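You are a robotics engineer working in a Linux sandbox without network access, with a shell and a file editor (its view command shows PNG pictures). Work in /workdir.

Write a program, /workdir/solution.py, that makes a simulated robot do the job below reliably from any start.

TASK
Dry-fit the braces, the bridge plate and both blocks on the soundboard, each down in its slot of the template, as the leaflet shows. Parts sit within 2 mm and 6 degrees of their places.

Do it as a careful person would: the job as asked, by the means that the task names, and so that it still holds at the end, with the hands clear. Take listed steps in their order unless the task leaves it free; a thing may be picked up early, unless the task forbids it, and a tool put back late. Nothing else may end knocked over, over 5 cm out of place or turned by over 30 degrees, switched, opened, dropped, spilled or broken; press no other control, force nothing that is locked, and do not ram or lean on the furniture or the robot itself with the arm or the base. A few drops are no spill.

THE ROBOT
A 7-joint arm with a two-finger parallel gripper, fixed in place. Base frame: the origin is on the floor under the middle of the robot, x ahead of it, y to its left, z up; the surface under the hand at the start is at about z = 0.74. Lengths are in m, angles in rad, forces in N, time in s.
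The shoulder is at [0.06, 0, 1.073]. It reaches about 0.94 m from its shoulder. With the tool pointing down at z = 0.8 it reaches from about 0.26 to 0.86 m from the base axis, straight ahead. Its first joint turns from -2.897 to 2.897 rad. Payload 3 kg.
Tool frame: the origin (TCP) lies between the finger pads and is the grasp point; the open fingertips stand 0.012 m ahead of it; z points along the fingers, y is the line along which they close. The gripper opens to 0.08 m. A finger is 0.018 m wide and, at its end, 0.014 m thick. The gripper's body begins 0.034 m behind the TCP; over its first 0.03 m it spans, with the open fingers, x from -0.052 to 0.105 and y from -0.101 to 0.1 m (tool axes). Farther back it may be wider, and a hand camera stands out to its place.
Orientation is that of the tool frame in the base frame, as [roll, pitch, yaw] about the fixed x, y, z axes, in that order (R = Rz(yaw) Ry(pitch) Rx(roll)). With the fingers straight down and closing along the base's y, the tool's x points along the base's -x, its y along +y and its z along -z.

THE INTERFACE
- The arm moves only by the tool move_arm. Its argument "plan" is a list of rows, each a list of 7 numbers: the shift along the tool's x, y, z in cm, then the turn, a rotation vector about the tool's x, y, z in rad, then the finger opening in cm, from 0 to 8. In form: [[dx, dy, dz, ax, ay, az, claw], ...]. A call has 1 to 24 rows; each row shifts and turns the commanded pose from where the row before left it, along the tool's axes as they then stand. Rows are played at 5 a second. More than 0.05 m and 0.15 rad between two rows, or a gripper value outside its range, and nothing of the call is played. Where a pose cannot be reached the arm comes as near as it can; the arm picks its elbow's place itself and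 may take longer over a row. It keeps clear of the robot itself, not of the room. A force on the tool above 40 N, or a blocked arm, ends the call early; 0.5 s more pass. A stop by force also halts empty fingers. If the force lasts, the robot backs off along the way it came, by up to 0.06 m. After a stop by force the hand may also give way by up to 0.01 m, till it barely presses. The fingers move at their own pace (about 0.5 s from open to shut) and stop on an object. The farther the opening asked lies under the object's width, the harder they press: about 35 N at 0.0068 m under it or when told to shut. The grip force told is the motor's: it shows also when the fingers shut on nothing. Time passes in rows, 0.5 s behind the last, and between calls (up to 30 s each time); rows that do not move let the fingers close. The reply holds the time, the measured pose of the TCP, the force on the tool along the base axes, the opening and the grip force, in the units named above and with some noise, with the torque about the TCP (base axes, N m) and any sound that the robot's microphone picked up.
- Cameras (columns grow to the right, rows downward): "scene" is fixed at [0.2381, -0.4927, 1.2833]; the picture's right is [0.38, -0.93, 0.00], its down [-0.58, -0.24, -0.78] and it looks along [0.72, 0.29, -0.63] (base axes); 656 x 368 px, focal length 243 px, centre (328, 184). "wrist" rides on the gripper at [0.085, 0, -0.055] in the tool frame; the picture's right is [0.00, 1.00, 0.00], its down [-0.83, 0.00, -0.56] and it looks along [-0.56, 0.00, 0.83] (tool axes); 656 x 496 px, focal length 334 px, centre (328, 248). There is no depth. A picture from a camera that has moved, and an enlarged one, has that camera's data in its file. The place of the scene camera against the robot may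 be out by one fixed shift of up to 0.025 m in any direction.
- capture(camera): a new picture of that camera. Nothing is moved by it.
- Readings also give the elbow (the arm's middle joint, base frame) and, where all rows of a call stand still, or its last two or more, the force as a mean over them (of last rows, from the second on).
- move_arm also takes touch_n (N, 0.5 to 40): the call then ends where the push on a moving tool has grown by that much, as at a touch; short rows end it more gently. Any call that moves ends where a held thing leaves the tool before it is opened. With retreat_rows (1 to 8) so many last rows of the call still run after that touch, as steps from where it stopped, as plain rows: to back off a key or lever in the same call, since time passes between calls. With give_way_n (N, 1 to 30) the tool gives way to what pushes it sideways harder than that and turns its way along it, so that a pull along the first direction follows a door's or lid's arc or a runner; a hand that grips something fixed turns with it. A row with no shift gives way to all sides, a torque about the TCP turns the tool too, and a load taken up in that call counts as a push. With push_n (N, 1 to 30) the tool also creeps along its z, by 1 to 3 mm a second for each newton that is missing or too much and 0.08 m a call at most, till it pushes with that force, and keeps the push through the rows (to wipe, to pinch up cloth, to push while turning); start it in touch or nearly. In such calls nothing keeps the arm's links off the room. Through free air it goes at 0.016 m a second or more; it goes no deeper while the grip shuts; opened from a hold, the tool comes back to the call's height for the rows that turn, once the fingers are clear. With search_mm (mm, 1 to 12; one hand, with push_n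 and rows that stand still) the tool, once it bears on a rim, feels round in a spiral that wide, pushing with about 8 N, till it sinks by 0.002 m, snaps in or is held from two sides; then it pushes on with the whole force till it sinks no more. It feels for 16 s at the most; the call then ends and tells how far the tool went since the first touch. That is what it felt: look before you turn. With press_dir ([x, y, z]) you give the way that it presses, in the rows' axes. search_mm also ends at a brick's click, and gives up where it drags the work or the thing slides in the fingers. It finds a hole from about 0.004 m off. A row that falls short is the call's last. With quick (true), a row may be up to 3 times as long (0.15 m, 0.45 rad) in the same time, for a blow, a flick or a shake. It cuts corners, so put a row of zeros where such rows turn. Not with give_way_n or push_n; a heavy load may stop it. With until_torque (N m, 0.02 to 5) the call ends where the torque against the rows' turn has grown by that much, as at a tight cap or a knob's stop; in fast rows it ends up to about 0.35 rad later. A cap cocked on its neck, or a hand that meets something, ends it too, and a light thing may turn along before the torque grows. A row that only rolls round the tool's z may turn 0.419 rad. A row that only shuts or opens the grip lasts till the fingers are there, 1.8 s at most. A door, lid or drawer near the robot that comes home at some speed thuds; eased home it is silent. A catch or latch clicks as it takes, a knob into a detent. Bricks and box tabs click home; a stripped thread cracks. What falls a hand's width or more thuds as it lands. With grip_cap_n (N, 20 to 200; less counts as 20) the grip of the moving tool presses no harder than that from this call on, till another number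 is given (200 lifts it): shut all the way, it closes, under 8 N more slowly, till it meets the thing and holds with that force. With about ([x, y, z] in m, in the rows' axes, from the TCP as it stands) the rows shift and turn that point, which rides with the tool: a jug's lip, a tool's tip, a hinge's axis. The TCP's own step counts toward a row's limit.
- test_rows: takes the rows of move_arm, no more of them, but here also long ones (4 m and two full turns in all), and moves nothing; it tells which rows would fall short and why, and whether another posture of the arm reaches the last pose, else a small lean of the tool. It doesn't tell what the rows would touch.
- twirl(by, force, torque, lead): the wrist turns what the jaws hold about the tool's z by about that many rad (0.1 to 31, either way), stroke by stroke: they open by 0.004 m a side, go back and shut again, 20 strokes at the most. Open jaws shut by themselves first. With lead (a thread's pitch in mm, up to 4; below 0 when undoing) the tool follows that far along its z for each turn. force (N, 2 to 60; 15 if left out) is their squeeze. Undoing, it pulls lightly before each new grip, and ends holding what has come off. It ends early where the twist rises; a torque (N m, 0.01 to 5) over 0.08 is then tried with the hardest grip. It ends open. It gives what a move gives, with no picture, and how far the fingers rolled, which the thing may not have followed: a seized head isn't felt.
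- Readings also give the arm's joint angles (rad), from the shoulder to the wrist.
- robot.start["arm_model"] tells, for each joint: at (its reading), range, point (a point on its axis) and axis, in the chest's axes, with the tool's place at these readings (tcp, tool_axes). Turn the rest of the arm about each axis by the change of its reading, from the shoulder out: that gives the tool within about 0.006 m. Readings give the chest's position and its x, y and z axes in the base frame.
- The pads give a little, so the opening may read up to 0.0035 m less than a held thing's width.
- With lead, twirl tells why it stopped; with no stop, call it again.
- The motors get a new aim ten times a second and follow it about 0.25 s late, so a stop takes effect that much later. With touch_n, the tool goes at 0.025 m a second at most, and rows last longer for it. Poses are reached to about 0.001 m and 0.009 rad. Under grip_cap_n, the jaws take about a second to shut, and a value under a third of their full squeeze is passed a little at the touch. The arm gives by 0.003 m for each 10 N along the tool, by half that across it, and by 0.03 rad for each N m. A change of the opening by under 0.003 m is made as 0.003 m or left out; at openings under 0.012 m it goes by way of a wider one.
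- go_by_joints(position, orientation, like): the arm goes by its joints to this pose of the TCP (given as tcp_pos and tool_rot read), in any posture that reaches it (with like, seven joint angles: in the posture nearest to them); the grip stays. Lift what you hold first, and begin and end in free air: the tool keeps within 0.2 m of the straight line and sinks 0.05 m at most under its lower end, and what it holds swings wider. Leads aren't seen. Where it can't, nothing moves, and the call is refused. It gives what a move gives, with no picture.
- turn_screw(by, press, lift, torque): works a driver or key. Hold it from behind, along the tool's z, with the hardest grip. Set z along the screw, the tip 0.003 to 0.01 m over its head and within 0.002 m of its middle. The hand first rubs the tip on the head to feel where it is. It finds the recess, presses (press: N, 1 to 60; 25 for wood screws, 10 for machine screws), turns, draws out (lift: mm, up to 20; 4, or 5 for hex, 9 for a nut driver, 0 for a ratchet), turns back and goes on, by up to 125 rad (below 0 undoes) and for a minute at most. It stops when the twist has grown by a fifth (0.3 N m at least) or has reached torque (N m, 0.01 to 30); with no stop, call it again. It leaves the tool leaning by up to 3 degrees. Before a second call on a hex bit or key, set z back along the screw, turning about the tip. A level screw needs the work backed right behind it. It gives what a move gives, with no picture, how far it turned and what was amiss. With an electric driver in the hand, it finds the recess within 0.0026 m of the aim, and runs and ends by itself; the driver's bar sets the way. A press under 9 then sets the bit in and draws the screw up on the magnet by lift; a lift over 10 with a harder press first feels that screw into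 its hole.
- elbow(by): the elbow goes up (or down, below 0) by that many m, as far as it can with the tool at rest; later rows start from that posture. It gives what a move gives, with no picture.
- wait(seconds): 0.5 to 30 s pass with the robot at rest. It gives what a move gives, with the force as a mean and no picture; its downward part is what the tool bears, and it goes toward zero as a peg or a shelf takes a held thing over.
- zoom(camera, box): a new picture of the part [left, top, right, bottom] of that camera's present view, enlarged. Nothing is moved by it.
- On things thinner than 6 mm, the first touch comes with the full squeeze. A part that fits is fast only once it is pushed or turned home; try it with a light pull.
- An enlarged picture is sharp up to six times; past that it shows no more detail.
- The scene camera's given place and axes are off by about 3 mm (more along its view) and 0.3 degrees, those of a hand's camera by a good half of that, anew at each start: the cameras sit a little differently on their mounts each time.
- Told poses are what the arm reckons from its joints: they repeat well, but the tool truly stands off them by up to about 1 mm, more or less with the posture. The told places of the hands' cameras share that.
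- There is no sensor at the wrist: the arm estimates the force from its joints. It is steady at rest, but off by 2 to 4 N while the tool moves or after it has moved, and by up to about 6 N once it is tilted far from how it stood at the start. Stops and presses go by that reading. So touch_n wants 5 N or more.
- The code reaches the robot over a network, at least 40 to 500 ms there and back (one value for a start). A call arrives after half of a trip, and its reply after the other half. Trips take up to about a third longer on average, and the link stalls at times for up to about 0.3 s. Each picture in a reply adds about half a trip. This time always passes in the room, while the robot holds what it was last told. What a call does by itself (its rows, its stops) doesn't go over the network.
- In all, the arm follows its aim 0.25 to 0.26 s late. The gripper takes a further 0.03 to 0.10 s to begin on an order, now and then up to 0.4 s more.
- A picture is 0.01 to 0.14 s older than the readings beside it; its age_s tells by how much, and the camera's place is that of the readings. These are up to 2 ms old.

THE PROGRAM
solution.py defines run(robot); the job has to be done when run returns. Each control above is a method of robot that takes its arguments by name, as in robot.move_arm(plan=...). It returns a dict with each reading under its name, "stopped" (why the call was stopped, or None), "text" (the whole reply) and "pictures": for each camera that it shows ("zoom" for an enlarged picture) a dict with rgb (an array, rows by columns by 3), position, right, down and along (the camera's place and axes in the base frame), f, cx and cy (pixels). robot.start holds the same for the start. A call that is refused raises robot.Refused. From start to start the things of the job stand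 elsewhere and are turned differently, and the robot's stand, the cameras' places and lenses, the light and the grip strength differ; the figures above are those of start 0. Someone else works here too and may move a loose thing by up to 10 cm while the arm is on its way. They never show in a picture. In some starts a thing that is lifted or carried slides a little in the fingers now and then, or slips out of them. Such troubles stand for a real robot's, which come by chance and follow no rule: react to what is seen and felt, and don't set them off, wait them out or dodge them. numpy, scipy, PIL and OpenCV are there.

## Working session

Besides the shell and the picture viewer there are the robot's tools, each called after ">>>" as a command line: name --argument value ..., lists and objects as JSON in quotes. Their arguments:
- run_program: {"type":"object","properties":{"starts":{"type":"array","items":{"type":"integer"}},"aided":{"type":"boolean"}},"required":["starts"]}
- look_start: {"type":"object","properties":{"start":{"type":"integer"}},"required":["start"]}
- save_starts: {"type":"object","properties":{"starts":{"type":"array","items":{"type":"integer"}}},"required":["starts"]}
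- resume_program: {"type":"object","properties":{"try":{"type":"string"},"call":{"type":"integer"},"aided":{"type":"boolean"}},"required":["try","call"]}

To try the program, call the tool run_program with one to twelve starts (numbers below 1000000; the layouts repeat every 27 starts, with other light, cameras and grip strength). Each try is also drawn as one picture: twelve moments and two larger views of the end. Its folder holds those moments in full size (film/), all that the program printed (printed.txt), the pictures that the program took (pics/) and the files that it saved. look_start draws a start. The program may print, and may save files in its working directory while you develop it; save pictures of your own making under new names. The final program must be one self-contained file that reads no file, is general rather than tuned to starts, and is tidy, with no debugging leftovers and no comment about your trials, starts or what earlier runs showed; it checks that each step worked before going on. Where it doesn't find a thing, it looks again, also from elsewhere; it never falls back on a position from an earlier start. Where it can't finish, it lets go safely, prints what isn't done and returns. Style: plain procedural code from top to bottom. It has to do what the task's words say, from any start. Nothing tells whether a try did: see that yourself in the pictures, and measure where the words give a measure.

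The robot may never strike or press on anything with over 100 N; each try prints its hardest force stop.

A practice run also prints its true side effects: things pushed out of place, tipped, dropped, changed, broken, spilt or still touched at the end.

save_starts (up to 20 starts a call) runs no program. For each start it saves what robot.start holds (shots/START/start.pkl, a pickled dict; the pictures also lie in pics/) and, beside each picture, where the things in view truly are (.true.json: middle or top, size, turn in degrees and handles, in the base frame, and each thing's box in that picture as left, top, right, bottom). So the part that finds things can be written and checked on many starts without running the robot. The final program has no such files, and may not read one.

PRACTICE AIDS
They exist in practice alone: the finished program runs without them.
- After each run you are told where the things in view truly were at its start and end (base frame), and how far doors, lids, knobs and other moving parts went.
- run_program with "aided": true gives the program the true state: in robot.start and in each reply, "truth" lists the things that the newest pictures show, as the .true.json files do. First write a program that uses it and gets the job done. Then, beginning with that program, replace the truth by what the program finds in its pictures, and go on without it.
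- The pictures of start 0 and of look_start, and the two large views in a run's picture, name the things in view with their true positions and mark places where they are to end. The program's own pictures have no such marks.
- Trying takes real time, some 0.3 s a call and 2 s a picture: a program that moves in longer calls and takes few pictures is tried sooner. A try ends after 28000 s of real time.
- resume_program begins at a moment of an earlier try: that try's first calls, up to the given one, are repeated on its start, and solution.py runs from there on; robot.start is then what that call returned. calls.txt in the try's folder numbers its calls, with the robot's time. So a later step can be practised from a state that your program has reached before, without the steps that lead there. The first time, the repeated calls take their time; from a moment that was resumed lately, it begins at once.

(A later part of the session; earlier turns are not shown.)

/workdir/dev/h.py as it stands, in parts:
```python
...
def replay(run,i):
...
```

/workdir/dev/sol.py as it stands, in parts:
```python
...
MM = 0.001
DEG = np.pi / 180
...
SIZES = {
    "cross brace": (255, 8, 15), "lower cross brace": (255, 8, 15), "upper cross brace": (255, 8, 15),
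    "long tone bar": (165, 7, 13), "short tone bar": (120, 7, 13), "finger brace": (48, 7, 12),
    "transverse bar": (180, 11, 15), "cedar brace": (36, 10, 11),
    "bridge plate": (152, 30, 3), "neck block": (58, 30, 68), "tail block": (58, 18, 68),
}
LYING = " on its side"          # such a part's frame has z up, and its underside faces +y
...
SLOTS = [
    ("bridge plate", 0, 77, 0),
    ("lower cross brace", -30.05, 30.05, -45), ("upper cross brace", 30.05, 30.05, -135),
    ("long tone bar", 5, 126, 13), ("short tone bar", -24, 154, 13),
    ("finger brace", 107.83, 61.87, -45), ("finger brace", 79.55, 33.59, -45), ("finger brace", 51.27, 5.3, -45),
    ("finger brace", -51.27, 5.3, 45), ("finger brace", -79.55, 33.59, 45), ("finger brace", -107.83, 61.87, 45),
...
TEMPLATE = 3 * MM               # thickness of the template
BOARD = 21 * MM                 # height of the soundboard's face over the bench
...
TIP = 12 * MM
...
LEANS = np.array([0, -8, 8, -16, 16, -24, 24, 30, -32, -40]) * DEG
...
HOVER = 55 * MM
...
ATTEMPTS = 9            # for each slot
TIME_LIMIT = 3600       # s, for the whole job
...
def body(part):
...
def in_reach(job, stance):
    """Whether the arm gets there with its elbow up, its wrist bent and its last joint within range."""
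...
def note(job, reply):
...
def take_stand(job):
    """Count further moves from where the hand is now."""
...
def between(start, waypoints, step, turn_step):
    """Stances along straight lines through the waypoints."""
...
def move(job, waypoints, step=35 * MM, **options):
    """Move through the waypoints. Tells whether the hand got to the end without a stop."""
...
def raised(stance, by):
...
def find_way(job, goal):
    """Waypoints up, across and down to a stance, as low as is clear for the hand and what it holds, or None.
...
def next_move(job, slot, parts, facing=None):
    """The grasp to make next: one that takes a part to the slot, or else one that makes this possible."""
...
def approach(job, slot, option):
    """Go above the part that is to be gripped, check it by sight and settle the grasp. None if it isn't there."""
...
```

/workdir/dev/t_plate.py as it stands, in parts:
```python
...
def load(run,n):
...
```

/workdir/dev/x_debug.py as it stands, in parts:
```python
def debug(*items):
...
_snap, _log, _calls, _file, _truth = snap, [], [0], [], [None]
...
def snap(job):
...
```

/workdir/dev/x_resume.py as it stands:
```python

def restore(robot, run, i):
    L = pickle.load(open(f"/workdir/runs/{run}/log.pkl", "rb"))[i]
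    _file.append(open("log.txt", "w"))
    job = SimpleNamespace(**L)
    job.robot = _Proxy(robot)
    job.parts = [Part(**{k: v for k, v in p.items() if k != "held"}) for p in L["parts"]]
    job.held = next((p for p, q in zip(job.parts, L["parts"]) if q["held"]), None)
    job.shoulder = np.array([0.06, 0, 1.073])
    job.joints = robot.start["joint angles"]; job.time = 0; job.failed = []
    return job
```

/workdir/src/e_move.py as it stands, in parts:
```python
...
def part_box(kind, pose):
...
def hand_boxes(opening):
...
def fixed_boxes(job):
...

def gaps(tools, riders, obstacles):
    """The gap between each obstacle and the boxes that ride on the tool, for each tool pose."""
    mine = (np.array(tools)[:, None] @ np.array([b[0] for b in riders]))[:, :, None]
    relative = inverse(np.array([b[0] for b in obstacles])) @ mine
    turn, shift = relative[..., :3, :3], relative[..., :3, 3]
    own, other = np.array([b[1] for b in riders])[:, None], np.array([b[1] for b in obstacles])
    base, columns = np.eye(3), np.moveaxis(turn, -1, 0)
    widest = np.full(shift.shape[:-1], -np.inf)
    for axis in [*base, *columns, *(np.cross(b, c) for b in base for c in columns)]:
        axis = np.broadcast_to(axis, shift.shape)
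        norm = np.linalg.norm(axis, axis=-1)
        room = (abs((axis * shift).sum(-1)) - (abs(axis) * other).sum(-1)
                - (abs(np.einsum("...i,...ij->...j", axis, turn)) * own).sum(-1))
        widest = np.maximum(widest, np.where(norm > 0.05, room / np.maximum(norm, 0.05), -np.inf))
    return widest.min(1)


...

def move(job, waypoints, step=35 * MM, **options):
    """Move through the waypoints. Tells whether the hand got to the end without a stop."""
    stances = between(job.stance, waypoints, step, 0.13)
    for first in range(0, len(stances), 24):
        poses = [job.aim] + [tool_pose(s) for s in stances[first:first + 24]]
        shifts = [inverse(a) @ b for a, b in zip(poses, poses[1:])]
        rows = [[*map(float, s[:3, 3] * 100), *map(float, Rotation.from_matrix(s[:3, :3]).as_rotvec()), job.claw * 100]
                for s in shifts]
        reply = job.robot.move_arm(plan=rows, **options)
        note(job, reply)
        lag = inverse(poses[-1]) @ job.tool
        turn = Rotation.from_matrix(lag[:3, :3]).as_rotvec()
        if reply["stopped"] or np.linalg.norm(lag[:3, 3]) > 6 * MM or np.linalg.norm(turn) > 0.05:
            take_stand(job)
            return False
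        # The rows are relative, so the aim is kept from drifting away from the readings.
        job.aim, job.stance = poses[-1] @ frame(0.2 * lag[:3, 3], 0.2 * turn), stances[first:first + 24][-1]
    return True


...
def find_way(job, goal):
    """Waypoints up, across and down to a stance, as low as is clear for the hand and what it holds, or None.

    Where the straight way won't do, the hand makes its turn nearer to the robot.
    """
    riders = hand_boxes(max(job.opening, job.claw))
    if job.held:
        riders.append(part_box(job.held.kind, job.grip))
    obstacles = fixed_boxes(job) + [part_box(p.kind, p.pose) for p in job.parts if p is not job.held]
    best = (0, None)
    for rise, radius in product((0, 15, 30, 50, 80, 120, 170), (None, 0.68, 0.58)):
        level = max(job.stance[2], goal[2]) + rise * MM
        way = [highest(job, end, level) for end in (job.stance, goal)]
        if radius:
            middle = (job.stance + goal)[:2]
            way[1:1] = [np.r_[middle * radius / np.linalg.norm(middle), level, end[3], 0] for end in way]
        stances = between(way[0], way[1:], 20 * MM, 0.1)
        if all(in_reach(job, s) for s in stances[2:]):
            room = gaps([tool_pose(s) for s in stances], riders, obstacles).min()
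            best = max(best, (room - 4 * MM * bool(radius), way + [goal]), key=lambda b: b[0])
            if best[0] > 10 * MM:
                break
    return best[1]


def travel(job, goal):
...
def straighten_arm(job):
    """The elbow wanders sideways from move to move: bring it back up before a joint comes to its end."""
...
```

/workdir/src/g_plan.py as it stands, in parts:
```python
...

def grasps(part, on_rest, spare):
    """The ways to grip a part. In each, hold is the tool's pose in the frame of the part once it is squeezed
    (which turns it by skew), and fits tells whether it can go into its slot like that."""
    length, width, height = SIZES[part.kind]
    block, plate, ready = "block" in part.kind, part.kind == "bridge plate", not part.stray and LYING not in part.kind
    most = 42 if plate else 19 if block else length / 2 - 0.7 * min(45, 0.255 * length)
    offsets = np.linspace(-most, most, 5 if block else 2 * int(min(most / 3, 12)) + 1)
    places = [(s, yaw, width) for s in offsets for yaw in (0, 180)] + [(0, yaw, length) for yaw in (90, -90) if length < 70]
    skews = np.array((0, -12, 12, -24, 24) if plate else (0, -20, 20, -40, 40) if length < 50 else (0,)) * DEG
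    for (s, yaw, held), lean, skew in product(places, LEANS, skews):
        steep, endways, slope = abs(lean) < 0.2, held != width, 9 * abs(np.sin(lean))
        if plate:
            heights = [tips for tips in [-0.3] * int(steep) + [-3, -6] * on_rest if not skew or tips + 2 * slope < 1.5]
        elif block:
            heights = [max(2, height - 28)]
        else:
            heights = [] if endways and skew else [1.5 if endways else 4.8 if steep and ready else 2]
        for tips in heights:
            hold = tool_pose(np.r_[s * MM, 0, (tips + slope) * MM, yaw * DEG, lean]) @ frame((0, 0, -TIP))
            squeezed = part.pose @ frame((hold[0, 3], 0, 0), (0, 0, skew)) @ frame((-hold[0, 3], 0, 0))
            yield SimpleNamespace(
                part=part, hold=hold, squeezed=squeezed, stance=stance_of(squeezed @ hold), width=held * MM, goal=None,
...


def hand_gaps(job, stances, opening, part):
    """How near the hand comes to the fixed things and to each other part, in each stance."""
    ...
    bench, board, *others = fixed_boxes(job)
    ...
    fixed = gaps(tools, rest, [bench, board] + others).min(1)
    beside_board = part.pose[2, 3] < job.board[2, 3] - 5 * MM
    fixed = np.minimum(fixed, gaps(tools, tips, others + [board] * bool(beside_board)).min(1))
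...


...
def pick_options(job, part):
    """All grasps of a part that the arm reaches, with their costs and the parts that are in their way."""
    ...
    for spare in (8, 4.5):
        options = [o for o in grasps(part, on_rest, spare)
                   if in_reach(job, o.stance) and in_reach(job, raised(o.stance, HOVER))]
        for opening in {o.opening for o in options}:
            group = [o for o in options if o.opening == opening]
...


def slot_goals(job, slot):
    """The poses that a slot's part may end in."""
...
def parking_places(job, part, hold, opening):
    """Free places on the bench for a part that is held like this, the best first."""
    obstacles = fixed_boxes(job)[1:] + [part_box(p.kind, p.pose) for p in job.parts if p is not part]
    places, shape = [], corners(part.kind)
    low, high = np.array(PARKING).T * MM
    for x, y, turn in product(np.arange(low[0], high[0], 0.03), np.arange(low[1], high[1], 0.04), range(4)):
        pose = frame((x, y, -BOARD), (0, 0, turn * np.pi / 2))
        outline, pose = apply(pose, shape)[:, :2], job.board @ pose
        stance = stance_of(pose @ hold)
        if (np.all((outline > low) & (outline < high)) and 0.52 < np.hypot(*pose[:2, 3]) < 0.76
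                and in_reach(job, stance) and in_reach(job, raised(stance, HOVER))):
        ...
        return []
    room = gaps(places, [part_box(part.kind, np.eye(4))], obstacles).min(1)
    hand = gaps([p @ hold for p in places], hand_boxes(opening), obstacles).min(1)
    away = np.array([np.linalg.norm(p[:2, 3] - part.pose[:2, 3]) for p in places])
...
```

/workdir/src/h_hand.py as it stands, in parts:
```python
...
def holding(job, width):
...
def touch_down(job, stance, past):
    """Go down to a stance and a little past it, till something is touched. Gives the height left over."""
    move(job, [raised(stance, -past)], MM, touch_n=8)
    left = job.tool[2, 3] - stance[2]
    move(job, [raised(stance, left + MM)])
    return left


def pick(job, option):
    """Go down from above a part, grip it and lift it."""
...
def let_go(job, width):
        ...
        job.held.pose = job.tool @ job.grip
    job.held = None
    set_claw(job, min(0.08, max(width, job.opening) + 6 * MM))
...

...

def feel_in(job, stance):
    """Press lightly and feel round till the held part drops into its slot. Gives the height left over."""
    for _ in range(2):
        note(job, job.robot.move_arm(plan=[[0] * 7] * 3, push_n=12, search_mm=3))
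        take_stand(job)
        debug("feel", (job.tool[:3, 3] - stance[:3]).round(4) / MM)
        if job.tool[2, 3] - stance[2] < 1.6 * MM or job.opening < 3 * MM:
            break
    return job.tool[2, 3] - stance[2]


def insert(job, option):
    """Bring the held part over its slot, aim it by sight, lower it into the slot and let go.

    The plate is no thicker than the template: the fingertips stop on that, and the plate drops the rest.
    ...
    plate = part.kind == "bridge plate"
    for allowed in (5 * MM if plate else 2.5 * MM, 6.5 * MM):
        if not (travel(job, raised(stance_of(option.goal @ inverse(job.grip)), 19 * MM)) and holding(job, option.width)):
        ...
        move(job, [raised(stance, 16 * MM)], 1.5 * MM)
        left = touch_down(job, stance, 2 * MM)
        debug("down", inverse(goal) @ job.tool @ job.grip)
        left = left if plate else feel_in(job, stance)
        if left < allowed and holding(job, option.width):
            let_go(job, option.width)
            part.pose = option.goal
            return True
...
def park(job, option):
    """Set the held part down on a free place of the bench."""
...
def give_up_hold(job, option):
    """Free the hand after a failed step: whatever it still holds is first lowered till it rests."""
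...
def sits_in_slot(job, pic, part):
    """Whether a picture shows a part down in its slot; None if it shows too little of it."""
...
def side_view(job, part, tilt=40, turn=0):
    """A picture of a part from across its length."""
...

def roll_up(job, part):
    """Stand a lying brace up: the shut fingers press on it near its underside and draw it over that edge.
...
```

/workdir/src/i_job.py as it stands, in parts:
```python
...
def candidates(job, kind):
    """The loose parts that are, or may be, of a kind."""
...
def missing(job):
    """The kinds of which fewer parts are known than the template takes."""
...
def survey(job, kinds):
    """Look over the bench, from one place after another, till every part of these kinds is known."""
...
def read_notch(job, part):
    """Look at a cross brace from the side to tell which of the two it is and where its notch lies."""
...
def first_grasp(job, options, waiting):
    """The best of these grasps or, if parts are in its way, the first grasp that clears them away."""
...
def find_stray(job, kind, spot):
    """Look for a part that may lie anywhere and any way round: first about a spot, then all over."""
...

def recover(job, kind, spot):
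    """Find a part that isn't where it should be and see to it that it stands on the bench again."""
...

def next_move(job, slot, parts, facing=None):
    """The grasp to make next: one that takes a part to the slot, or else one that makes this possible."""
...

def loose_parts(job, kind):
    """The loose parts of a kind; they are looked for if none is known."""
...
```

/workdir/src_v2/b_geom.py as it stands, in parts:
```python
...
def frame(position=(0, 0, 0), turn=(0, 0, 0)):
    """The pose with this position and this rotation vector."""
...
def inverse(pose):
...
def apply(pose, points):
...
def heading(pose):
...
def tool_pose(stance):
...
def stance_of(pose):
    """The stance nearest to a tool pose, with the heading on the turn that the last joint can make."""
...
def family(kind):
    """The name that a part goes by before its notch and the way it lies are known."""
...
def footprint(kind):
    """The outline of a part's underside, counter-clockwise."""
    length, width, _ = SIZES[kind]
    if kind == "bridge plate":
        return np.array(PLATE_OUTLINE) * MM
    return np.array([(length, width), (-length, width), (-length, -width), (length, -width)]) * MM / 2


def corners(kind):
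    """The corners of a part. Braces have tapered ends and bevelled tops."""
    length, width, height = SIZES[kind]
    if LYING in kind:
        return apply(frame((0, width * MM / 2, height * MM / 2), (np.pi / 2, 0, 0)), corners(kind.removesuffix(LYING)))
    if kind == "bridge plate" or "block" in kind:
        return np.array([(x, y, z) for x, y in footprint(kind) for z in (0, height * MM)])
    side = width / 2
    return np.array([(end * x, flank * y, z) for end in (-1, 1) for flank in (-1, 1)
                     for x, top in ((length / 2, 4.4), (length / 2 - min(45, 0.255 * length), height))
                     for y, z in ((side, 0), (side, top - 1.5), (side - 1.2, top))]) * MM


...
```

```bash
cd /workdir; python3 - <<'E'
def sub(f, old, new, n=1):
    s=open(f).read(); assert s.count(old)>=1, (f, old); open(f,'w').write(s.replace(old,new,n))
sub('src/b_geom.py','''    """The corners of a part. Braces have tapered ends and bevelled tops."""''','''    """The corners of a part. Braces and blocks have bevelled tops, braces also tapered ends."""''')
sub('src/b_geom.py','''    if kind == "bridge plate" or "block" in kind:
        return np.array([(x, y, z) for x, y in footprint(kind) for z in (0, height * MM)])
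    side = width / 2
    return np.array([(end * x, flank * y, z) for end in (-1, 1) for flank in (-1, 1)
                     for x, top in ((length / 2, 4.4), (length / 2 - min(45, 0.255 * length), height))
                     for y, z in ((side, 0), (side, top - 1.5), (side - 1.2, top))]) * MM
''','''    if kind == "bridge plate":
        return np.array([(x, y, z) for x, y in footprint(kind) for z in (0, height * MM)])
    end, side = length / 2, width / 2
    if "block" in kind:
        quarter = [(end, side, 0), (end, side, height - 1.2), (end - 1.2, side - 1.2, height)]
    else:
        quarter = [(x, y, z) for x, top in ((end, 4.4), (end - min(45, 0.255 * length), height))
                   for y, z in ((side, 0), (side, top - 1.5), (side - 1.2, top))]
    return np.array([(a * x, b * y, z) for a in (-1, 1) for b in (-1, 1) for x, y, z in quarter]) * MM
''')
G='src/g_plan.py'
s=open(G).read()
a=s.index('def grasps'); b=s.index('def hand_gaps')
s=s[:a]+'''def grasp(part, hold, squeezed, width, opening, fits, cost):
    """A way to grip a part. hold is the tool's pose in the frame of the part, which has the pose squeezed once
    it is gripped; fits tells whether it can go into its slot like that."""
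    return SimpleNamespace(part=part, hold=hold, squeezed=squeezed, stance=stance_of(squeezed @ hold), goal=None,
                           width=width * MM, opening=opening * MM, fits=fits, cost=cost)


def tip_heights(part, on_rest, tight, lean, skew, endways):
    """How far over a part's underside the lowest point of the fingertips may be, in mm."""
    height, steep = SIZES[part.kind][2], abs(lean) < 0.2
    if part.kind == "bridge plate":
        return [tips for tips in [-0.3] * int(steep) + [-3, -6] * on_rest if not skew or tips + 18 * abs(np.sin(lean)) < 1.5]
    if "block" in part.kind:
        return [height - 28]
    if endways:
        return [] if skew else [1.5]
    if part.stray or LYING in part.kind or not steep:
        return [2]
    return [4.8] + [height - 7] * (tight and height > 12)


def grasps(part, on_rest, spare):
    """The ways to grip a part with so many mm to spare between the fingers. A skew grip turns it as it closes."""
    length, width, _ = SIZES[part.kind]
    block, plate, ready = "block" in part.kind, part.kind == "bridge plate", not part.stray and LYING not in part.kind
    most = 42 if plate else 19 if block else length / 2 - 0.7 * min(45, 0.255 * length)
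    offsets = np.linspace(-most, most, 5 if block else 2 * int(min(most / 3, 12)) + 1)
    places = [(s, yaw, width) for s in offsets for yaw in (0, 180)] + [(0, yaw, length) for yaw in (90, -90) if length < 70]
    skews = np.array((0, -12, 12, -24, 24) if plate else (0, -20, 20, -40, 40) if length < 50 else (0,)) * DEG
    for (s, yaw, held), lean, skew in product(places, LEANS, skews):
        endways = held != width
        # On its rest the plate has to turn about a point near its middle, or it would tip off.
        pivot = 0.3 * s if on_rest else s
        squeezed = part.pose @ frame((pivot * MM, 0, 0), (0, 0, skew)) @ frame((-pivot * MM, 0, 0))
        opening = held / np.cos(skew) + (19 + 2 * abs(s - pivot)) * abs(np.tan(skew)) + spare
        for tips in tip_heights(part, on_rest, spare < 8, lean, skew, endways):
            hold = tool_pose(np.r_[s * MM, 0, (tips + 9 * abs(np.sin(lean))) * MM, yaw * DEG, lean]) @ frame((0, 0, -TIP))
            fits = ready and abs(lean) < 0.2 and (block or not endways) and not (plate and (skew or tips < -1))
            cost = abs(lean) / 0.15 + abs(skew) / 0.08 + abs(s) / (0.25 * length) + 2 * endways + min(tips, 0) / 6
            yield grasp(part, hold, squeezed, held, opening, fits, cost + 8 - spare)


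def righting_grasps(part, spare):
    """The ways to grip a toppled block at a slant near one end, so that the hand can turn it upright."""
    length, width, height = SIZES[part.kind]
    for pose, way, lean in product((part.pose, part.pose @ frame((0, 0, height * MM), (0, np.pi, 0))), (1, -1), (45, 40)):
        hold = tool_pose(np.r_[0, way * (width / 2 - 16.5) * MM, (height - 10) * MM, way * 90 * DEG, lean * DEG])
        if (pose @ hold)[2, 2] < -0.5:
            yield grasp(part, hold, pose, length, length + 2 * spare, False, (45 - lean) / 5 + 8 - spare)


'''+s[b:]
s=s.replace('''        options = [o for o in grasps(part, on_rest, spare)
                   if in_reach(job, o.stance) and in_reach(job, raised(o.stance, HOVER))]
''','''        options = righting_grasps(part, spare) if part.pose[2, 2] < 0.3 else grasps(part, on_rest, spare)
        options = [o for o in options
                   if o.opening <= 0.08 and in_reach(job, o.stance) and in_reach(job, raised(o.stance, HOVER))]
''')
s=s.replace("beside_board = part.pose[2, 3] < job.board[2, 3] - 5 * MM","beside_board = body(part)[:, 2].min() < job.board[2, 3] - 5 * MM")
open(G,'w').write(s)

H='src/h_hand.py'
s=open(H).read()
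a=s.index('def feel_in'); b=s.index('def insert')
s=s[:a]+'''def feel_in(job, stance):
    """Press lightly and feel round till the held part has dropped into its slot."""
    for enough in (0.2 * MM, 1.6 * MM):
        if job.tool[2, 3] - stance[2] > enough and job.opening > 3 * MM:
            reply = job.robot.move_arm(plan=[[0] * 7] * 3, push_n=12, search_mm=3)
            if not reply["stopped"]:
                # The arm is still sprung against the slot; a stop at a touch takes that off.
                reply = job.robot.move_arm(plan=[[0, 0, 0.1, 0, 0, 0, 0]] * 8, touch_n=2)
            note(job, reply)
            take_stand(job)
            debug("feel", (job.tool[:3, 3] - stance[:3]).round(4) / MM)


'''+s[b:]
s=s.replace('''        left = touch_down(job, stance, 2 * MM)
        debug("down", inverse(goal) @ job.tool @ job.grip)
        left = left if plate else feel_in(job, stance)
        if left < allowed and holding(job, option.width):
''','''        touch_down(job, stance, 2 * MM)
        debug("down", inverse(goal) @ job.tool @ job.grip)
        if not plate:
            feel_in(job, stance)
        if job.tool[2, 3] - stance[2] < allowed and holding(job, option.width):
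''')
s=s.replace("for allowed in (5 * MM if plate else 2.5 * MM, 6.5 * MM):","for allowed in (5.5 * MM if plate else 2.5 * MM, 6.5 * MM):")
s=s.replace('''    """Go down to a stance and a little past it, till something is touched. Gives the height left over."""
    move(job, [raised(stance, -past)], MM, touch_n=8)
    left = job.tool[2, 3] - stance[2]
    move(job, [raised(stance, left + MM)])
    return left
''','''    """Go down to a stance and a little past it, till something is touched, and ease off."""
    move(job, [raised(stance, -past)], MM, touch_n=8)
    move(job, [raised(stance, job.tool[2, 3] - stance[2] + MM)])
''')
open(H,'w').write(s)
E
cat > dev/x_exp.py <<'E'

def run(robot):
    job = restore(robot, "027_start13", 6)
    note(job, robot.start)
    part = [p for p in job.parts if p.kind == "bridge plate"][0]
    option = next_move(job, SLOTS[0], [part])
    option, ready = approach(job, SLOTS[0], option)
    debug("plan", option.part.kind, option.hold, option.cost, inverse(part.pose) @ option.squeezed, option.opening / MM, ready)
    ok = pick(job, option); snap(job)
    debug(ok, [t for t in _truth[0] if t["name"]=="bridge plate"], inverse(job.board) @ job.tool @ job.grip if ok else "")
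    if ok: debug(park(job, option)); snap(job)
E
python3 dev/build.py dev/x_debug.py dev/x_resume.py dev/x_exp.py; cd dev; python3 t_plan.py | cut -c1-200
```

```text
1307 lines
0 6.3 bridge s=-46 yaw=-166 lean=-40 c=35 park w3 #0 [ 425 -484] w3 | bridge s=-0 yaw=90 lean=0 c=0 fit w3 w3
1 7.2 neck b s=-0 yaw=-5 lean=0 c=0 park w3 #0 [423 416] w3 | bridge s=-37 yaw=-7 lean=8 c=2 fit w3 w5
2 3.4 NONE
3 -
4 13.0 tail b s=-0 yaw=-26 lean=-0 c=0 park w3 #0 [393 357] w3 | bridge s=-12 yaw=-15 lean=24 c=35 park w3 #0 [ 397 -482] w3 | bridge s=-0 yaw=90 lean=0 c=0 fit w3 w3
5 10.3 tail b s=-0 yaw=2 lean=0 c=0 park w3 #0 [396 353] w3 | bridge s=-44 yaw=-1 lean=8 c=2 fit w3 w3
6 6.5 bridge s=-48 yaw=4 lean=30 c=36 park w3 #0 [ 393 -486] w3 | bridge s=-11 yaw=90 lean=0 c=1 fit w3 w3
7 14.3 neck b s=-2 yaw=-4 lean=8 c=6 park w3 #0 [424 396] w3 | tail b s=-3 yaw=-12 lean=16 c=2 park w3 #0 [ 396 -523] w3 | bridge s=33 yaw=-16 lean=24 c=33 park w3 | NOPARK
8 6.2 bridge s=-47 yaw=23 lean=24 c=41 park w3 #0 [ 457 -485] w3 | bridge s=-0 yaw=-0 lean=0 c=-0 fit w3 w3
9 7.5 neck b s=-10 yaw=-16 lean=0 c=1 park w3 #0 [545 395] w3 | bridge s=-44 yaw=-5 lean=8 c=2 fit w3 w3
10 -
11 3.2 bridge s=-37 yaw=-2 lean=8 c=3 fit w3 w3
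12 -
13 10.7 tail b s=-5 yaw=13 lean=24 c=3 park w3 #0 [392 351] w3 | bridge s=-47 yaw=-2 lean=24 c=38 park w3 #0 [ 546 -528] w3 | bridge s=-0 yaw=0 lean=0 c=-0 fit w3 w3
14 3.9 bridge s=-40 yaw=-1 lean=24 c=33 park w3 #0 [ 454 -525] w3 | bridge s=-0 yaw=-0 lean=0 c=-0 fit w3 w3
15 -
16 2.8 bridge s=-44 yaw=-8 lean=8 c=2 fit w3 w3
17 -
18 -
19 2.5 bridge s=-40 yaw=-13 lean=8 c=2 fit w3 w5
20 12.0 tail b s=-2 yaw=-4 lean=8 c=1 park w3 #0 [396 353] w3 | bridge s=-44 yaw=3 lean=30 c=42 park w3 #0 [ 545 -526] w3 | bridge s=-0 yaw=-0 lean=0 c=-0 fit w3 w3
21 3.7 bridge s=-9 yaw=-19 lean=8 c=3 fit w3 w3
22 -
23 3.1 NONE
24 -
25 9.7 neck b s=-0 yaw=5 lean=0 c=0 park w3 #0 [395 357] w3 | bridge s=-33 yaw=-10 lean=8 c=2 fit w3 w5
26 5.5 bridge s=-40 yaw=-8 lean=24 c=38 park w3 #0 [ 396 -486] w3 | bridge s=-0 yaw=90 lean=0 c=0 fit w3 w3
```

>>> resume_program --try "027_start13" --call 33 --aided true

```text
start 13: the program ran to its end; ended at 128 s after 13 calls; force stops 0; side effects: none; picture: runs/030_start13/film.png
truly, at the start (base frame, m): lower cross brace middle [0.787, 0.198, 0.748], turned 3.0 degrees; upper cross brace middle [0.69, 0.25, 0.747], turned 2.0 degrees; transverse bar middle [0.734, 0.294, 0.747], turned -4.0 degrees; long tone bar middle [0.637, 0.336, 0.746], turned 3.0 degrees; short tone bar middle [0.73, 0.383, 0.746], turned 17.0 degrees; finger brace middle [0.479, -0.326, 0.746], turned 31.0 degrees; finger brace middle [0.571, -0.437, 0.746], turned -16.0 degrees; cedar brace middle [0.496, -0.425, 0.745], turned -26.0 degrees; cedar brace middle [0.443, -0.454, 0.745], turned -3.0 degrees; neck block middle [0.77, -0.347, 0.774], turned -114.0 degrees; tail block middle [0.791, -0.415, 0.774], turned -77.0 degrees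; bridge plate middle [0.802, -0.479, 0.755], turned -80.0 degrees
truly, at the end (base frame, m): lower cross brace middle [0.787, 0.198, 0.748], turned 3.0 degrees; upper cross brace middle [0.69, 0.25, 0.747], turned 2.0 degrees; transverse bar middle [0.734, 0.294, 0.747], turned -4.0 degrees; long tone bar middle [0.637, 0.336, 0.746], turned 3.0 degrees; short tone bar middle [0.73, 0.383, 0.746], turned 17.0 degrees; finger brace middle [0.479, -0.326, 0.746], turned 31.0 degrees; finger brace middle [0.685, -0.342, 0.746], turned 14.0 degrees; finger brace middle [0.532, -0.381, 0.746], turned 21.0 degrees; finger brace middle [0.623, -0.373, 0.746], turned 34.0 degrees; finger brace middle [0.571, -0.437, 0.746], turned -16.0 degrees; finger brace middle [0.69, -0.411, 0.746], turned -1.0 degrees; cedar brace middle [0.496, -0.425, 0.745], turned -26.0 degrees; cedar brace middle [0.443, -0.454, 0.745], turned -3.0 degrees; cedar brace middle [0.738, -0.547, 0.745], turned -21.0 degrees; neck block middle [0.77, -0.347, 0.774], turned -114.0 degrees; tail block middle [0.393, 0.354, 0.774], turned 91.0 degrees
```

```bash
cd /workdir; cat $(ls -d runs/* | tail -1)/log.txt | cut -c1-260
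```

```text
    #1 t=102.5 move 3  -> [ 757.7 -472.6  815.7] op=75.5 g=0 F=[ 1.  0. -1.] q=[-0.5  1.2 -0.3  1.   0.6  0.6 -0.7] e=[ 33 -15 112]  
  pic 0
plan bridge plate [-46.9 0.0 8.6 | 0.0 156.0 0.0] 39.84 [-0.3 -2.6 -0.0 | -0.0 -0.0 -12.0] 55.21 True
    #3 t=109.2 move 4 {'touch_n': 8} -> [ 755.  -479.9  781. ] op=55.5 g=0 F=[ 2.  0. -0.] q=[-0.5  1.3 -0.2  0.8  0.6  0.7 -0.9] e=[ 33 -18 108]  
    #4 t=112.0 move 10 {'touch_n': 8} -> [ 756.  -479.5  761.1] op=55.5 g=0 F=[ 2.  1. -0.] q=[-0.6  1.4 -0.2  0.8  0.6  0.7 -0.9] e=[ 33 -18 106]  
    #5 t=113.0 move 1  -> [ 756.1 -479.5  761.3] op=28.9 g=38 F=[ 2.  1. -0.] q=[-0.6  1.4 -0.2  0.8  0.6  0.7 -0.9] e=[ 33 -18 106]  
    #6 t=114.6 move 4  -> [ 755.6 -479.6  786.4] op=28.9 g=39 F=[ 1.  0. -0.] q=[-0.5  1.3 -0.2  0.9  0.6  0.7 -0.9] e=[ 33 -18 108]  
  pic 1
True [{'name': 'bridge plate', 'centre': [0.805, -0.481, 0.78], 'size': [0.03, 0.152, 0.003], 'yaw': -92.0, 'tilt': 0, 'foot_top_z': [0.778, 0.782]}] [134.2 -397.1 17.0 | 0.0 -0.0 -2.3]
    #8 t=119.3 move 11  -> [ 501.3 -525.9  762.4] op=28.9 g=39 F=[4. 0. 0.] q=[-0.8  0.8 -0.1  1.7  0.9  0.5 -1.6] e=[ 25 -21 122]  
    #9 t=122.8 move 24 {'touch_n': 8} -> [ 501.1 -525.8  754.8] op=28.9 g=39 F=[2. 0. 1.] q=[-0.8  0.8 -0.1  1.7  0.9  0.5 -1.7] e=[ 25 -21 122] STOP stopped in row 13: the force on the tool changed by as much as was asked; t 
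    #10 t=123.8 move 1  -> [ 502.2 -525.6  755.7] op=28.9 g=39 F=[ 2.  0. -1.] q=[-0.8  0.8 -0.1  1.7  0.9  0.5 -1.7] e=[ 25 -21 122]  
    #11 t=125.3 move 1  -> [ 502.2 -525.5  755.8] op=35.2 g=0 F=[ 2.  1. -0.] q=[-0.8  0.8 -0.1  1.7  0.9  0.4 -1.7] e=[ 25 -21 122]  
    #12 t=127.1 move 5  -> [ 501.8 -525.3  800.1] op=35.2 g=0 F=[2. 1. 0.] q=[-0.8  0.7 -0.1  1.8  0.8  0.5 -1.6] e=[ 24 -20 125]  
True
  pic 2
```

```bash
cd /workdir/dev; cat > a.py <<'E'
from h import *
job,pic=replay('027_start13',275); job.failed=[]
p=[p for p in job.parts if p.kind=='tail block'][0]
for q in job.parts:
    if q is not p: q.slot=1
o=next_move(job,SLOTS[17],[p]); job.claw=o.opening
print(job.stance*[1000,1000,1000,57.3,57.3])
w=find_way(job,raised(o.stance,HOVER))
for s in w: print(s*[1000,1000,1000,57.3,57.3])
S=between(job.stance,w,0.035,0.13); print(len(S),S[min(23,len(S)-1)]*[1000,1000,1000,57.3,57.3])
E
python3 a.py; grep -B3 -A1 -m1 '  pic 102$' ../runs/027_start20/log.txt | cut -c1-200; grep -c go_b ../runs/027_*/log.txt; grep -h -B1 go_b ../runs/027_start1/log.txt | cut -c1-200
```

```text
[ 666.8 -316.6  927.1   90.3    5.8]
[ 666.8 -316.6  927.1   90.3    5.8]
[393.2 353.4 927.1 180.7  -0. ]
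[393.2 353.4 846.3 180.7  -0. ]
25 [393.2 353.4 873.2 180.7  -0. ]
plan tail block [0.0 -0.0 52.0 | -180.0 0.0 0.0] 0.52 True
    #537 t=1351.9 move 24  -> [399.9 357.7 867.9] op=26.4 g=0 F=[ 0. -1.  4.] q=[ 0.   0.3  0.8  2.4 -0.4  0.6 -0.5] e=[ 20   5 136]  
    #538 t=1355.3 move 11  -> [396.5 355.4 931.7] op=80.0 g=0 F=[-1. -1. -1.] q=[ 0.1  0.3  0.8  2.1 -0.2  1.2  0.2] e=[ 20   6 135]  
  pic 102
    #540 t=1358.6 move 7  -> [422.  381.1 823.2] op=80.0 g=0 F=[-2.  0.  1.] q=[ 0.2  0.6  0.6  2.  -0.4  1.1  0.3] e=[ 28   9 128]  
../runs/027_start0/log.txt:6
../runs/027_start1/log.txt:0
../runs/027_start13/log.txt:3
../runs/027_start20/log.txt:2
../runs/027_start4/log.txt:9
../runs/027_start9/log.txt:0
```

```bash
cd /workdir; python3 - <<'E'
def sub(f, old, new, n=1):
    s=open(f).read(); assert s.count(old)>=1, (f, old); open(f,'w').write(s.replace(old,new,n))
sub('src/e_move.py','''        note(job, reply)
        lag = inverse(poses[-1]) @ job.tool
        turn = Rotation.from_matrix(lag[:3, :3]).as_rotvec()
        if reply["stopped"] or np.linalg.norm(lag[:3, 3]) > 6 * MM or np.linalg.norm(turn) > 0.05:
            take_stand(job)
            return False
        # The rows are relative, so the aim is kept from drifting away from the readings.
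        job.aim, job.stance = poses[-1] @ frame(0.2 * lag[:3, 3], 0.2 * turn), stances[first:first + 24][-1]
    return True
''','''        note(job, reply)
        if not reply["stopped"] and lag(job, poses[-1]) is None:
            note(job, job.robot.wait(seconds=1))
        if reply["stopped"] or lag(job, poses[-1]) is None:
            take_stand(job)
            return False
        # The rows are relative, so the aim is kept from drifting away from the readings.
        job.aim, job.stance = poses[-1] @ frame(*0.2 * lag(job, poses[-1])), stances[first:first + 24][-1]
    return True
''')
sub('src/e_move.py','''def move(job''','''def lag(job, pose):
    """The shift and the turn by which the hand misses a pose; None if it hasn't got there at all."""
    miss = inverse(pose) @ job.tool
    shift, turn = miss[:3, 3], Rotation.from_matrix(miss[:3, :3]).as_rotvec()
    return np.array([shift, turn]) if np.linalg.norm(shift) < 6 * MM and np.linalg.norm(turn) < 0.05 else None


def move(job''')
sub('src/e_move.py','''def gaps(''','''def obstacles(job, but):
    """The boxes of the bench, the other fixed things, and all parts but one."""
    return fixed_boxes(job) + [part_box(p.kind, p.pose) for p in job.parts if p is not but]


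def gaps(''')
s=open('src/e_move.py').read()
s=s.replace('def gaps(tools, riders, obstacles):','def gaps(tools, riders, boxes):').replace('"""The gap between each obstacle and the boxes that ride on the tool, for each tool pose."""','"""The gap between each of some boxes and those that ride on the tool, for each tool pose."""')
s=s.replace('for b in obstacles]','for b in boxes]')
s=s.replace('''    obstacles = fixed_boxes(job) + [part_box(p.kind, p.pose) for p in job.parts if p is not job.held]
    best = (0, None)''','''    best = (0, None)''').replace('riders, obstacles).min()','riders, obstacles(job, job.held)).min()')
open('src/e_move.py','w').write(s)
G='src/g_plan.py'
sub(G,'''    obstacles = fixed_boxes(job)[1:] + [part_box(p.kind, p.pose) for p in job.parts if p is not part]
    places, shape = [], corners(part.kind)''','''    places, shape, others = [], corners(part.kind), obstacles(job, part)[1:]''')
sub(G,'np.eye(4))], obstacles).min(1)','np.eye(4))], others).min(1)')
sub(G,'hand_boxes(opening), obstacles).min(1)','hand_boxes(opening), others).min(1)')
sub(G,'range(4)):\n        pose = frame((x, y, -BOARD), (0, 0, turn * np.pi / 2))','range(0, 360, 45)):\n        pose = frame((x, y, -BOARD), (0, 0, turn * DEG))')
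sub(G,'0.52 < np.hypot(*pose[:2, 3]) < 0.76','0.5 < np.hypot(*pose[:2, 3]) < 0.79')
sub(G,"(0, -20, 20, -40, 40) if length < 50 else (0,))","(0, -20, 20, -40, 40) if length < 70 else (0,))")
sub(G,"        return [height - 28]\n","        return [height - 28] * (abs(skew) < 0.5)\n")
sub(G,"opening = held / np.cos(skew) + (19","opening = held / np.cos(skew) + (19")

H='src/h_hand.py'
s=open(H).read()
a=s.index('def roll_up')
s=s[:a]+'''def settle(job, part, slot):
    """If a part lies at its slot, see whether it is down in it. The plate is pressed home if it isn't."""
    pose, kind = part.pose, part.kind
    for goal in slot_goals(job, slot) * (kind in (slot[0], family(slot[0]))):
        apart = min(np.abs(apply(pose @ frame(turn=(0, 0, turn)), corners(kind)) - apply(goal, corners(kind))).max()
                    for turn in (0, np.pi)[:1 + (kind != "bridge plate")])
        if apart < 6 * MM:
            part.kind, part.pose = slot[0], goal
            if kind == "bridge plate":
                stance = fingertip_stance(apply(goal, (0, 0, TEMPLATE)), heading(goal) + 90 * DEG, 0)
                if press(job, part, stance, np.zeros(5)):
                    feel_in(job, stance)
                    move(job, [raised(job.stance, 45 * MM)], 10 * MM)
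            if sits_in_slot(job, side_view(job, part), part):
                part.slot, part.stray = slot, False
                return True
            part.kind, part.pose = kind, pose
            break
    return False


# ---------------------------------------------------------------- shifting what can't be gripped

def fingertip_stance(point, yaw, lean):
    """The stance in which the lowest edge of the shut fingertips lies on a point."""
    return stance_of(tool_pose(np.r_[point, yaw, lean]) @ frame((-np.sign(lean) * 9 * MM, 0, -TIP)))


def press(job, part, stance, shift):
    """Set the shut fingertips on a part, if the hand has room there and for a shift from there."""
    stances = [stance + share * shift for share in (0, 0.5, 1)]
    fixed, loose, _ = hand_gaps(job, stances, 0, part)
    if min(fixed.min(), loose.min(initial=1)) < 2 * MM or not all(in_reach(job, s) for s in stances):
        return False
    job.claw = 0
    return travel(job, raised(stance, 15 * MM)) and not move(job, [raised(stance, -10 * MM)], MM, touch_n=6)


def stroke(job, part, stance, shift):
    """Press the shut fingertips on a part and draw them along. Tells whether that was done."""
    if not press(job, part, stance, shift):
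        return False
    pressed = raised(stance, job.tool[2, 3] - stance[2] - 1.5 * MM)
    move(job, [pressed, pressed + shift], 2 * MM)
    move(job, [raised(job.stance, 45 * MM)], 10 * MM)
    return True


def roll_up(job, part):
    """Stand a lying brace up: press on it near its underside and draw it over that edge."""
    _, width, height = np.array(SIZES[part.kind]) * MM
    shift = np.r_[part.pose[:2, 1] * 20 * MM, 0, 0, 0]
    if gaps([frame(shift[:3]) @ part.pose], [part_box(part.kind, np.eye(4))], obstacles(job, part)[1:]).min() < 5 * MM:
        return False
    point = apply(part.pose, (0, width / 2 - 2.5 * MM, height))
    return any(stroke(job, part, fingertip_stance(point, heading(part.pose) + way * 90 * DEG, way * 12 * DEG), shift)
               for way in (1, -1))


def drag_clear(job, part):
    """Draw a part away from the fixed things that keep the hand from gripping it."""
    own, others, fixed = [part_box(part.kind, np.eye(4))], obstacles(job, part)[1:], fixed_boxes(job)[1:]
    needed = np.array([0.02 + min(2 * half[2], 0.1) for _, half in fixed])
    allowed, shifts = np.minimum(gaps([part.pose], own, others)[0] - 0.5 * MM, 3 * MM), []
    for distance, way in product((15, 30, 50, 80), np.arange(16) * np.pi / 8):
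        shift = np.array([np.cos(way), np.sin(way), 0, 0, 0]) * distance * MM
        path = [frame(share * shift[:3]) @ part.pose for share in np.linspace(0.1, 1, 10)]
        if np.all(gaps(path, own, others) > allowed):
            room = min(1, (gaps(path[-1:], own, fixed) / needed).min())
            shifts.append((room - 5 * max(0, np.hypot(*path[-1][:2, 3]) - 0.75) - 0.5 * distance * MM, shift))
    # A long brace is pressed on one of its low ends, where it doesn't tip over.
    length, _, height = SIZES[part.kind]
    x, z = (length / 2 - 5, 6) if length > 100 and "plate" not in part.kind else (length / 8, height)
    for _, shift in sorted(shifts, key=lambda s: -s[0])[:6]:
        for lean, end, yaw in product((0, 20, -20), (-1, 1), range(0, 360, 45)):
            if stroke(job, part, fingertip_stance(apply(part.pose, (end * x * MM, 0, z * MM)), yaw * DEG, lean * DEG), shift):
                return
'''
open(H,'w').write(s)

I='src/i_job.py'
s=open(I).read()
a=s.index('def recover'); b=s.index('def next_move')
s=s[:a]+'''def recover(job, kind, spot, slot):
    """Find a part that isn't where it should be, and see to it that it stands on the bench again or in the slot."""
    for attempt in range(8):
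        part = find_stray(job, kind, spot) if job.time < TIME_LIMIT else None
        if part is None:
            debug("not found")
            return
        debug("found", part.kind, inverse(job.board) @ part.pose, part.stray)
        job.parts.append(part)
        if (not part.stray and LYING not in part.kind) or settle(job, part, slot):
            return
        if LYING in part.kind and "block" in part.kind:
            part.kind, part.pose = kind, part.pose @ lying_frame(part.kind)
        if part.stray or LYING not in part.kind or not roll_up(job, part):
            option = first_grasp(job, pick_options(job, part), []) if attempt % 3 < 2 else None
            if option is None:
                drag_clear(job, part)
            else:
                job.claw = float(option.opening)
                if not (travel(job, raised(option.stance, HOVER)) and pick(job, option) and park(job, option)):
                    job.failed.append(option.stance)
                    give_up_hold(job, option)
        spot = part.pose[:3, 3]
        job.parts.remove(part)


'''+s[b:]
a=s.index('def loose_parts'); b=s.index('def run')
s=s[:a]+'''def loose_parts(job, slot):
    """The loose parts that belong in a slot; they are looked for if none is known."""
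    kind = slot[0]
    if not candidates(job, kind):
        survey(job, [family(kind)])
    if not candidates(job, kind):
        recover(job, family(kind), job.board[:3, 3], slot)
    for part in candidates(job, kind):
        if part.kind == "cross brace" and part in job.parts:
            read_notch(job, part)
    return [p for p in candidates(job, kind) if p.kind == kind]


def look_again(job, part, slot):
    """Forget where a part was taken to be, and find it anew."""
    job.parts = [p for p in job.parts if p is not part]
    if family(part.kind) in missing(job):
        recover(job, family(part.kind), part.pose[:3, 3], slot)


def attempt_slot(job, slot):
    """Make one move toward filling a slot: fit its part, or clear the way for that."""
    parts = loose_parts(job, slot)
    option = next_move(job, slot, parts)
    if option is None:
        debug("no plan")
        for part in parts[:1]:
            drag_clear(job, part)
            look_again(job, part, slot)
        if not parts:
            job.parts = [p for p in job.parts if p.slot or family(p.kind) != family(slot[0])]
        return
    debug("plan", option.part.kind, option.hold, option.cost, option.goal is not None)
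    straighten_arm(job)
    option, ready = approach(job, slot, option)
    part = option.part
    if ready and pick(job, option) and (park if option.goal is None else insert)(job, option):
        if option.goal is None:
            return
        if sits_in_slot(job, side_view(job, part), part):
            part.slot = slot
            return
    elif ready:
        debug("TROUBLE", job.opening / MM)
        give_up_hold(job, option)
    job.failed.append(option.stance)
    look_again(job, part, slot)


def filled(job, slot):
    return any(p.slot is slot for p in job.parts)


def fill(job, slot):
    """Put the right part into a slot. Tells whether it sits there."""
    for _ in range(ATTEMPTS):
        if not filled(job, slot) and job.time < TIME_LIMIT:
            attempt_slot(job, slot)
    return filled(job, slot)


'''+s[b:]
open(I,'w').write(s)
sub('src/b_geom.py','''def corners(kind):''','''def lying_frame(kind):
    """The frame of a standing part in the frame that it has on its side."""
    _, width, height = SIZES[kind]
    return frame((0, width * MM / 2, height * MM / 2), (np.pi / 2, 0, 0))


def corners(kind):''')
sub('src/b_geom.py','''apply(frame((0, width * MM / 2, height * MM / 2), (np.pi / 2, 0, 0)), corners(kind.removesuffix(LYING)))''','''apply(lying_frame(kind), corners(kind.removesuffix(LYING)))''')
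sub('dev/x_resume.py','''    job.held =''','''    for p in job.parts: p.slot = p.slot and SLOTS[SLOTS.index(p.slot)]
    job.held =''')
E
python3 - <<'E'
import pickle
for r,i in (('027_start0',22),('027_start0',7),('027_start9',11)):
    L=pickle.load(open(f'/workdir/runs/{r}/log.pkl','rb')); print(r,i,L[i]['call'])
E
cat > dev/x_exp.py <<'E'

def run(robot):
    job = restore(robot, "027_start0", 22)
    note(job, robot.start)
    recover(job, "short tone bar", np.array([0.55, 0.475, 0.74]), SLOTS[4])
    debug(fill(job, SLOTS[4]))
E
python3 dev/build.py dev/x_debug.py dev/x_resume.py dev/x_exp.py; cd dev; python3 t_plan.py | cut -c1-200 | grep 'NO\|^7'
```

```text
027_start0 22 118
027_start0 7 39
027_start9 11 50
1403 linesTraceback (most recent call last):
  File "/workdir/dev/t_plan.py", line 8, in <module>
    o=next_move(job,SLOTS[0],candidates(job,'bridge plate'))
  File "/workdir/dev/sol.py", line 1302, in next_move
    return first_grasp(job, options, [])
  File "/workdir/dev/sol.py", line 1245, in first_grasp
    clearing = [first_grasp(job, pick_options(job, p), waiting + [option.part]) for p in option.blockers]
                                 ~~~~~~~~~~~~^^^^^^^^
  File "/workdir/dev/sol.py", line 916, in pick_options
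    options = [o for o in options
                          ^^^^^^^
  File "/workdir/dev/sol.py", line 878, in grasps
    for tips in tip_heights(part, on_rest, spare < 8, lean, skew, endways):
                ~~~~~~~~~~~^^^^^^^^^^^^^^^^^^^^^^^^^^^^^^^^^^^^^^^^^^^^^^^
  File "/workdir/dev/sol.py", line 856, in tip_heights
    return [height - 28] * (abs(skew) < 0.5)
           ~~~~~~~~~~~~~~^~~~~~~~~~~~~~~~~~~
TypeError: can't multiply sequence by non-int of type 'numpy.bool'
```

```bash
cd /workdir; sed -i 's/        return \[height - 28\] \* (abs(skew) < 0.5)/        return [height - 28] if abs(skew) < 0.5 else []/' src/g_plan.py; python3 dev/build.py dev/x_debug.py dev/x_resume.py dev/x_exp.py; cd dev; python3 t_plan.py | cut -c1-250 | grep 'NO\|^7'
```

```text
1403 lines
2 3.3 NONE
7 22.5 neck b s=-2 yaw=-4 lean=8 c=6 park w3 #0 [424 396] w3 | tail b s=-3 yaw=-12 lean=16 c=2 park w3 #0 [ 396 -523] w3 | bridge s=33 yaw=-16 lean=24 c=33 park w3 #0 [ 426 -323] w3 | bridge s=0 yaw=45 lean=0 c=1 fit w3 w3
23 1.6 NONE
```

>>> resume_program --try "027_start0" --call 118 --aided true

```text
start 0: the program ran to its end; ended at 454 s after 40 calls; force stops 0; side effects: none; picture: runs/031_start0/film.png
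truly, at the start (base frame, m): lower cross brace middle [0.686, 0.226, 0.748], turned -2.0 degrees; upper cross brace middle [0.714, 0.257, 0.747], turned 0.0 degrees; transverse bar middle [0.781, 0.196, 0.747], turned 1.0 degrees; long tone bar middle [0.578, 0.323, 0.746], turned 7.0 degrees; short tone bar middle [0.559, 0.387, 0.746], turned -23.0 degrees; finger brace middle [0.581, -0.326, 0.746], turned -5.0 degrees; finger brace middle [0.721, -0.358, 0.746], turned -16.0 degrees; finger brace middle [0.498, -0.336, 0.746], turned -3.0 degrees; finger brace middle [0.624, -0.375, 0.746], turned 30.0 degrees; finger brace middle [0.624, -0.481, 0.746], turned -17.0 degrees; finger brace middle [0.62, -0.442, 0.746], turned -11.0 degrees; cedar brace middle [0.501, -0.427, 0.745], turned -21.0 degrees; cedar brace middle [0.535, -0.465, 0.745], turned -22.0 degrees; cedar brace middle [0.52, -0.509, 0.745], turned 7.0 degrees; cedar brace middle [0.675, -0.554, 0.745], turned 10.0 degrees; neck block middle [0.823, -0.347, 0.774], turned -93.0 degrees
truly, at the end (base frame, m): lower cross brace middle [0.635, -0.055, 0.768], turned -45.0 degrees; upper cross brace middle [0.696, -0.055, 0.768], turned -135.0 degrees; transverse bar middle [0.781, 0.196, 0.747], turned 1.0 degrees; long tone bar middle [0.67, 0.041, 0.767], turned 13.0 degrees; short tone bar middle [0.549, 0.475, 0.746], turned -28.0 degrees; finger brace middle [0.581, -0.326, 0.746], turned -5.0 degrees; finger brace middle [0.721, -0.358, 0.746], turned -16.0 degrees; finger brace middle [0.498, -0.336, 0.746], turned -3.0 degrees; finger brace middle [0.624, -0.375, 0.746], turned 30.0 degrees; finger brace middle [0.624, -0.481, 0.746], turned -17.0 degrees; finger brace middle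 [0.62, -0.442, 0.746], turned -11.0 degrees; cedar brace middle [0.501, -0.427, 0.745], turned -21.0 degrees; cedar brace middle [0.535, -0.465, 0.745], turned -22.0 degrees; cedar brace middle [0.52, -0.509, 0.745], turned 7.0 degrees; cedar brace middle [0.675, -0.554, 0.745], turned 10.0 degrees; neck block middle [0.823, -0.347, 0.774], turned -93.0 degrees
```

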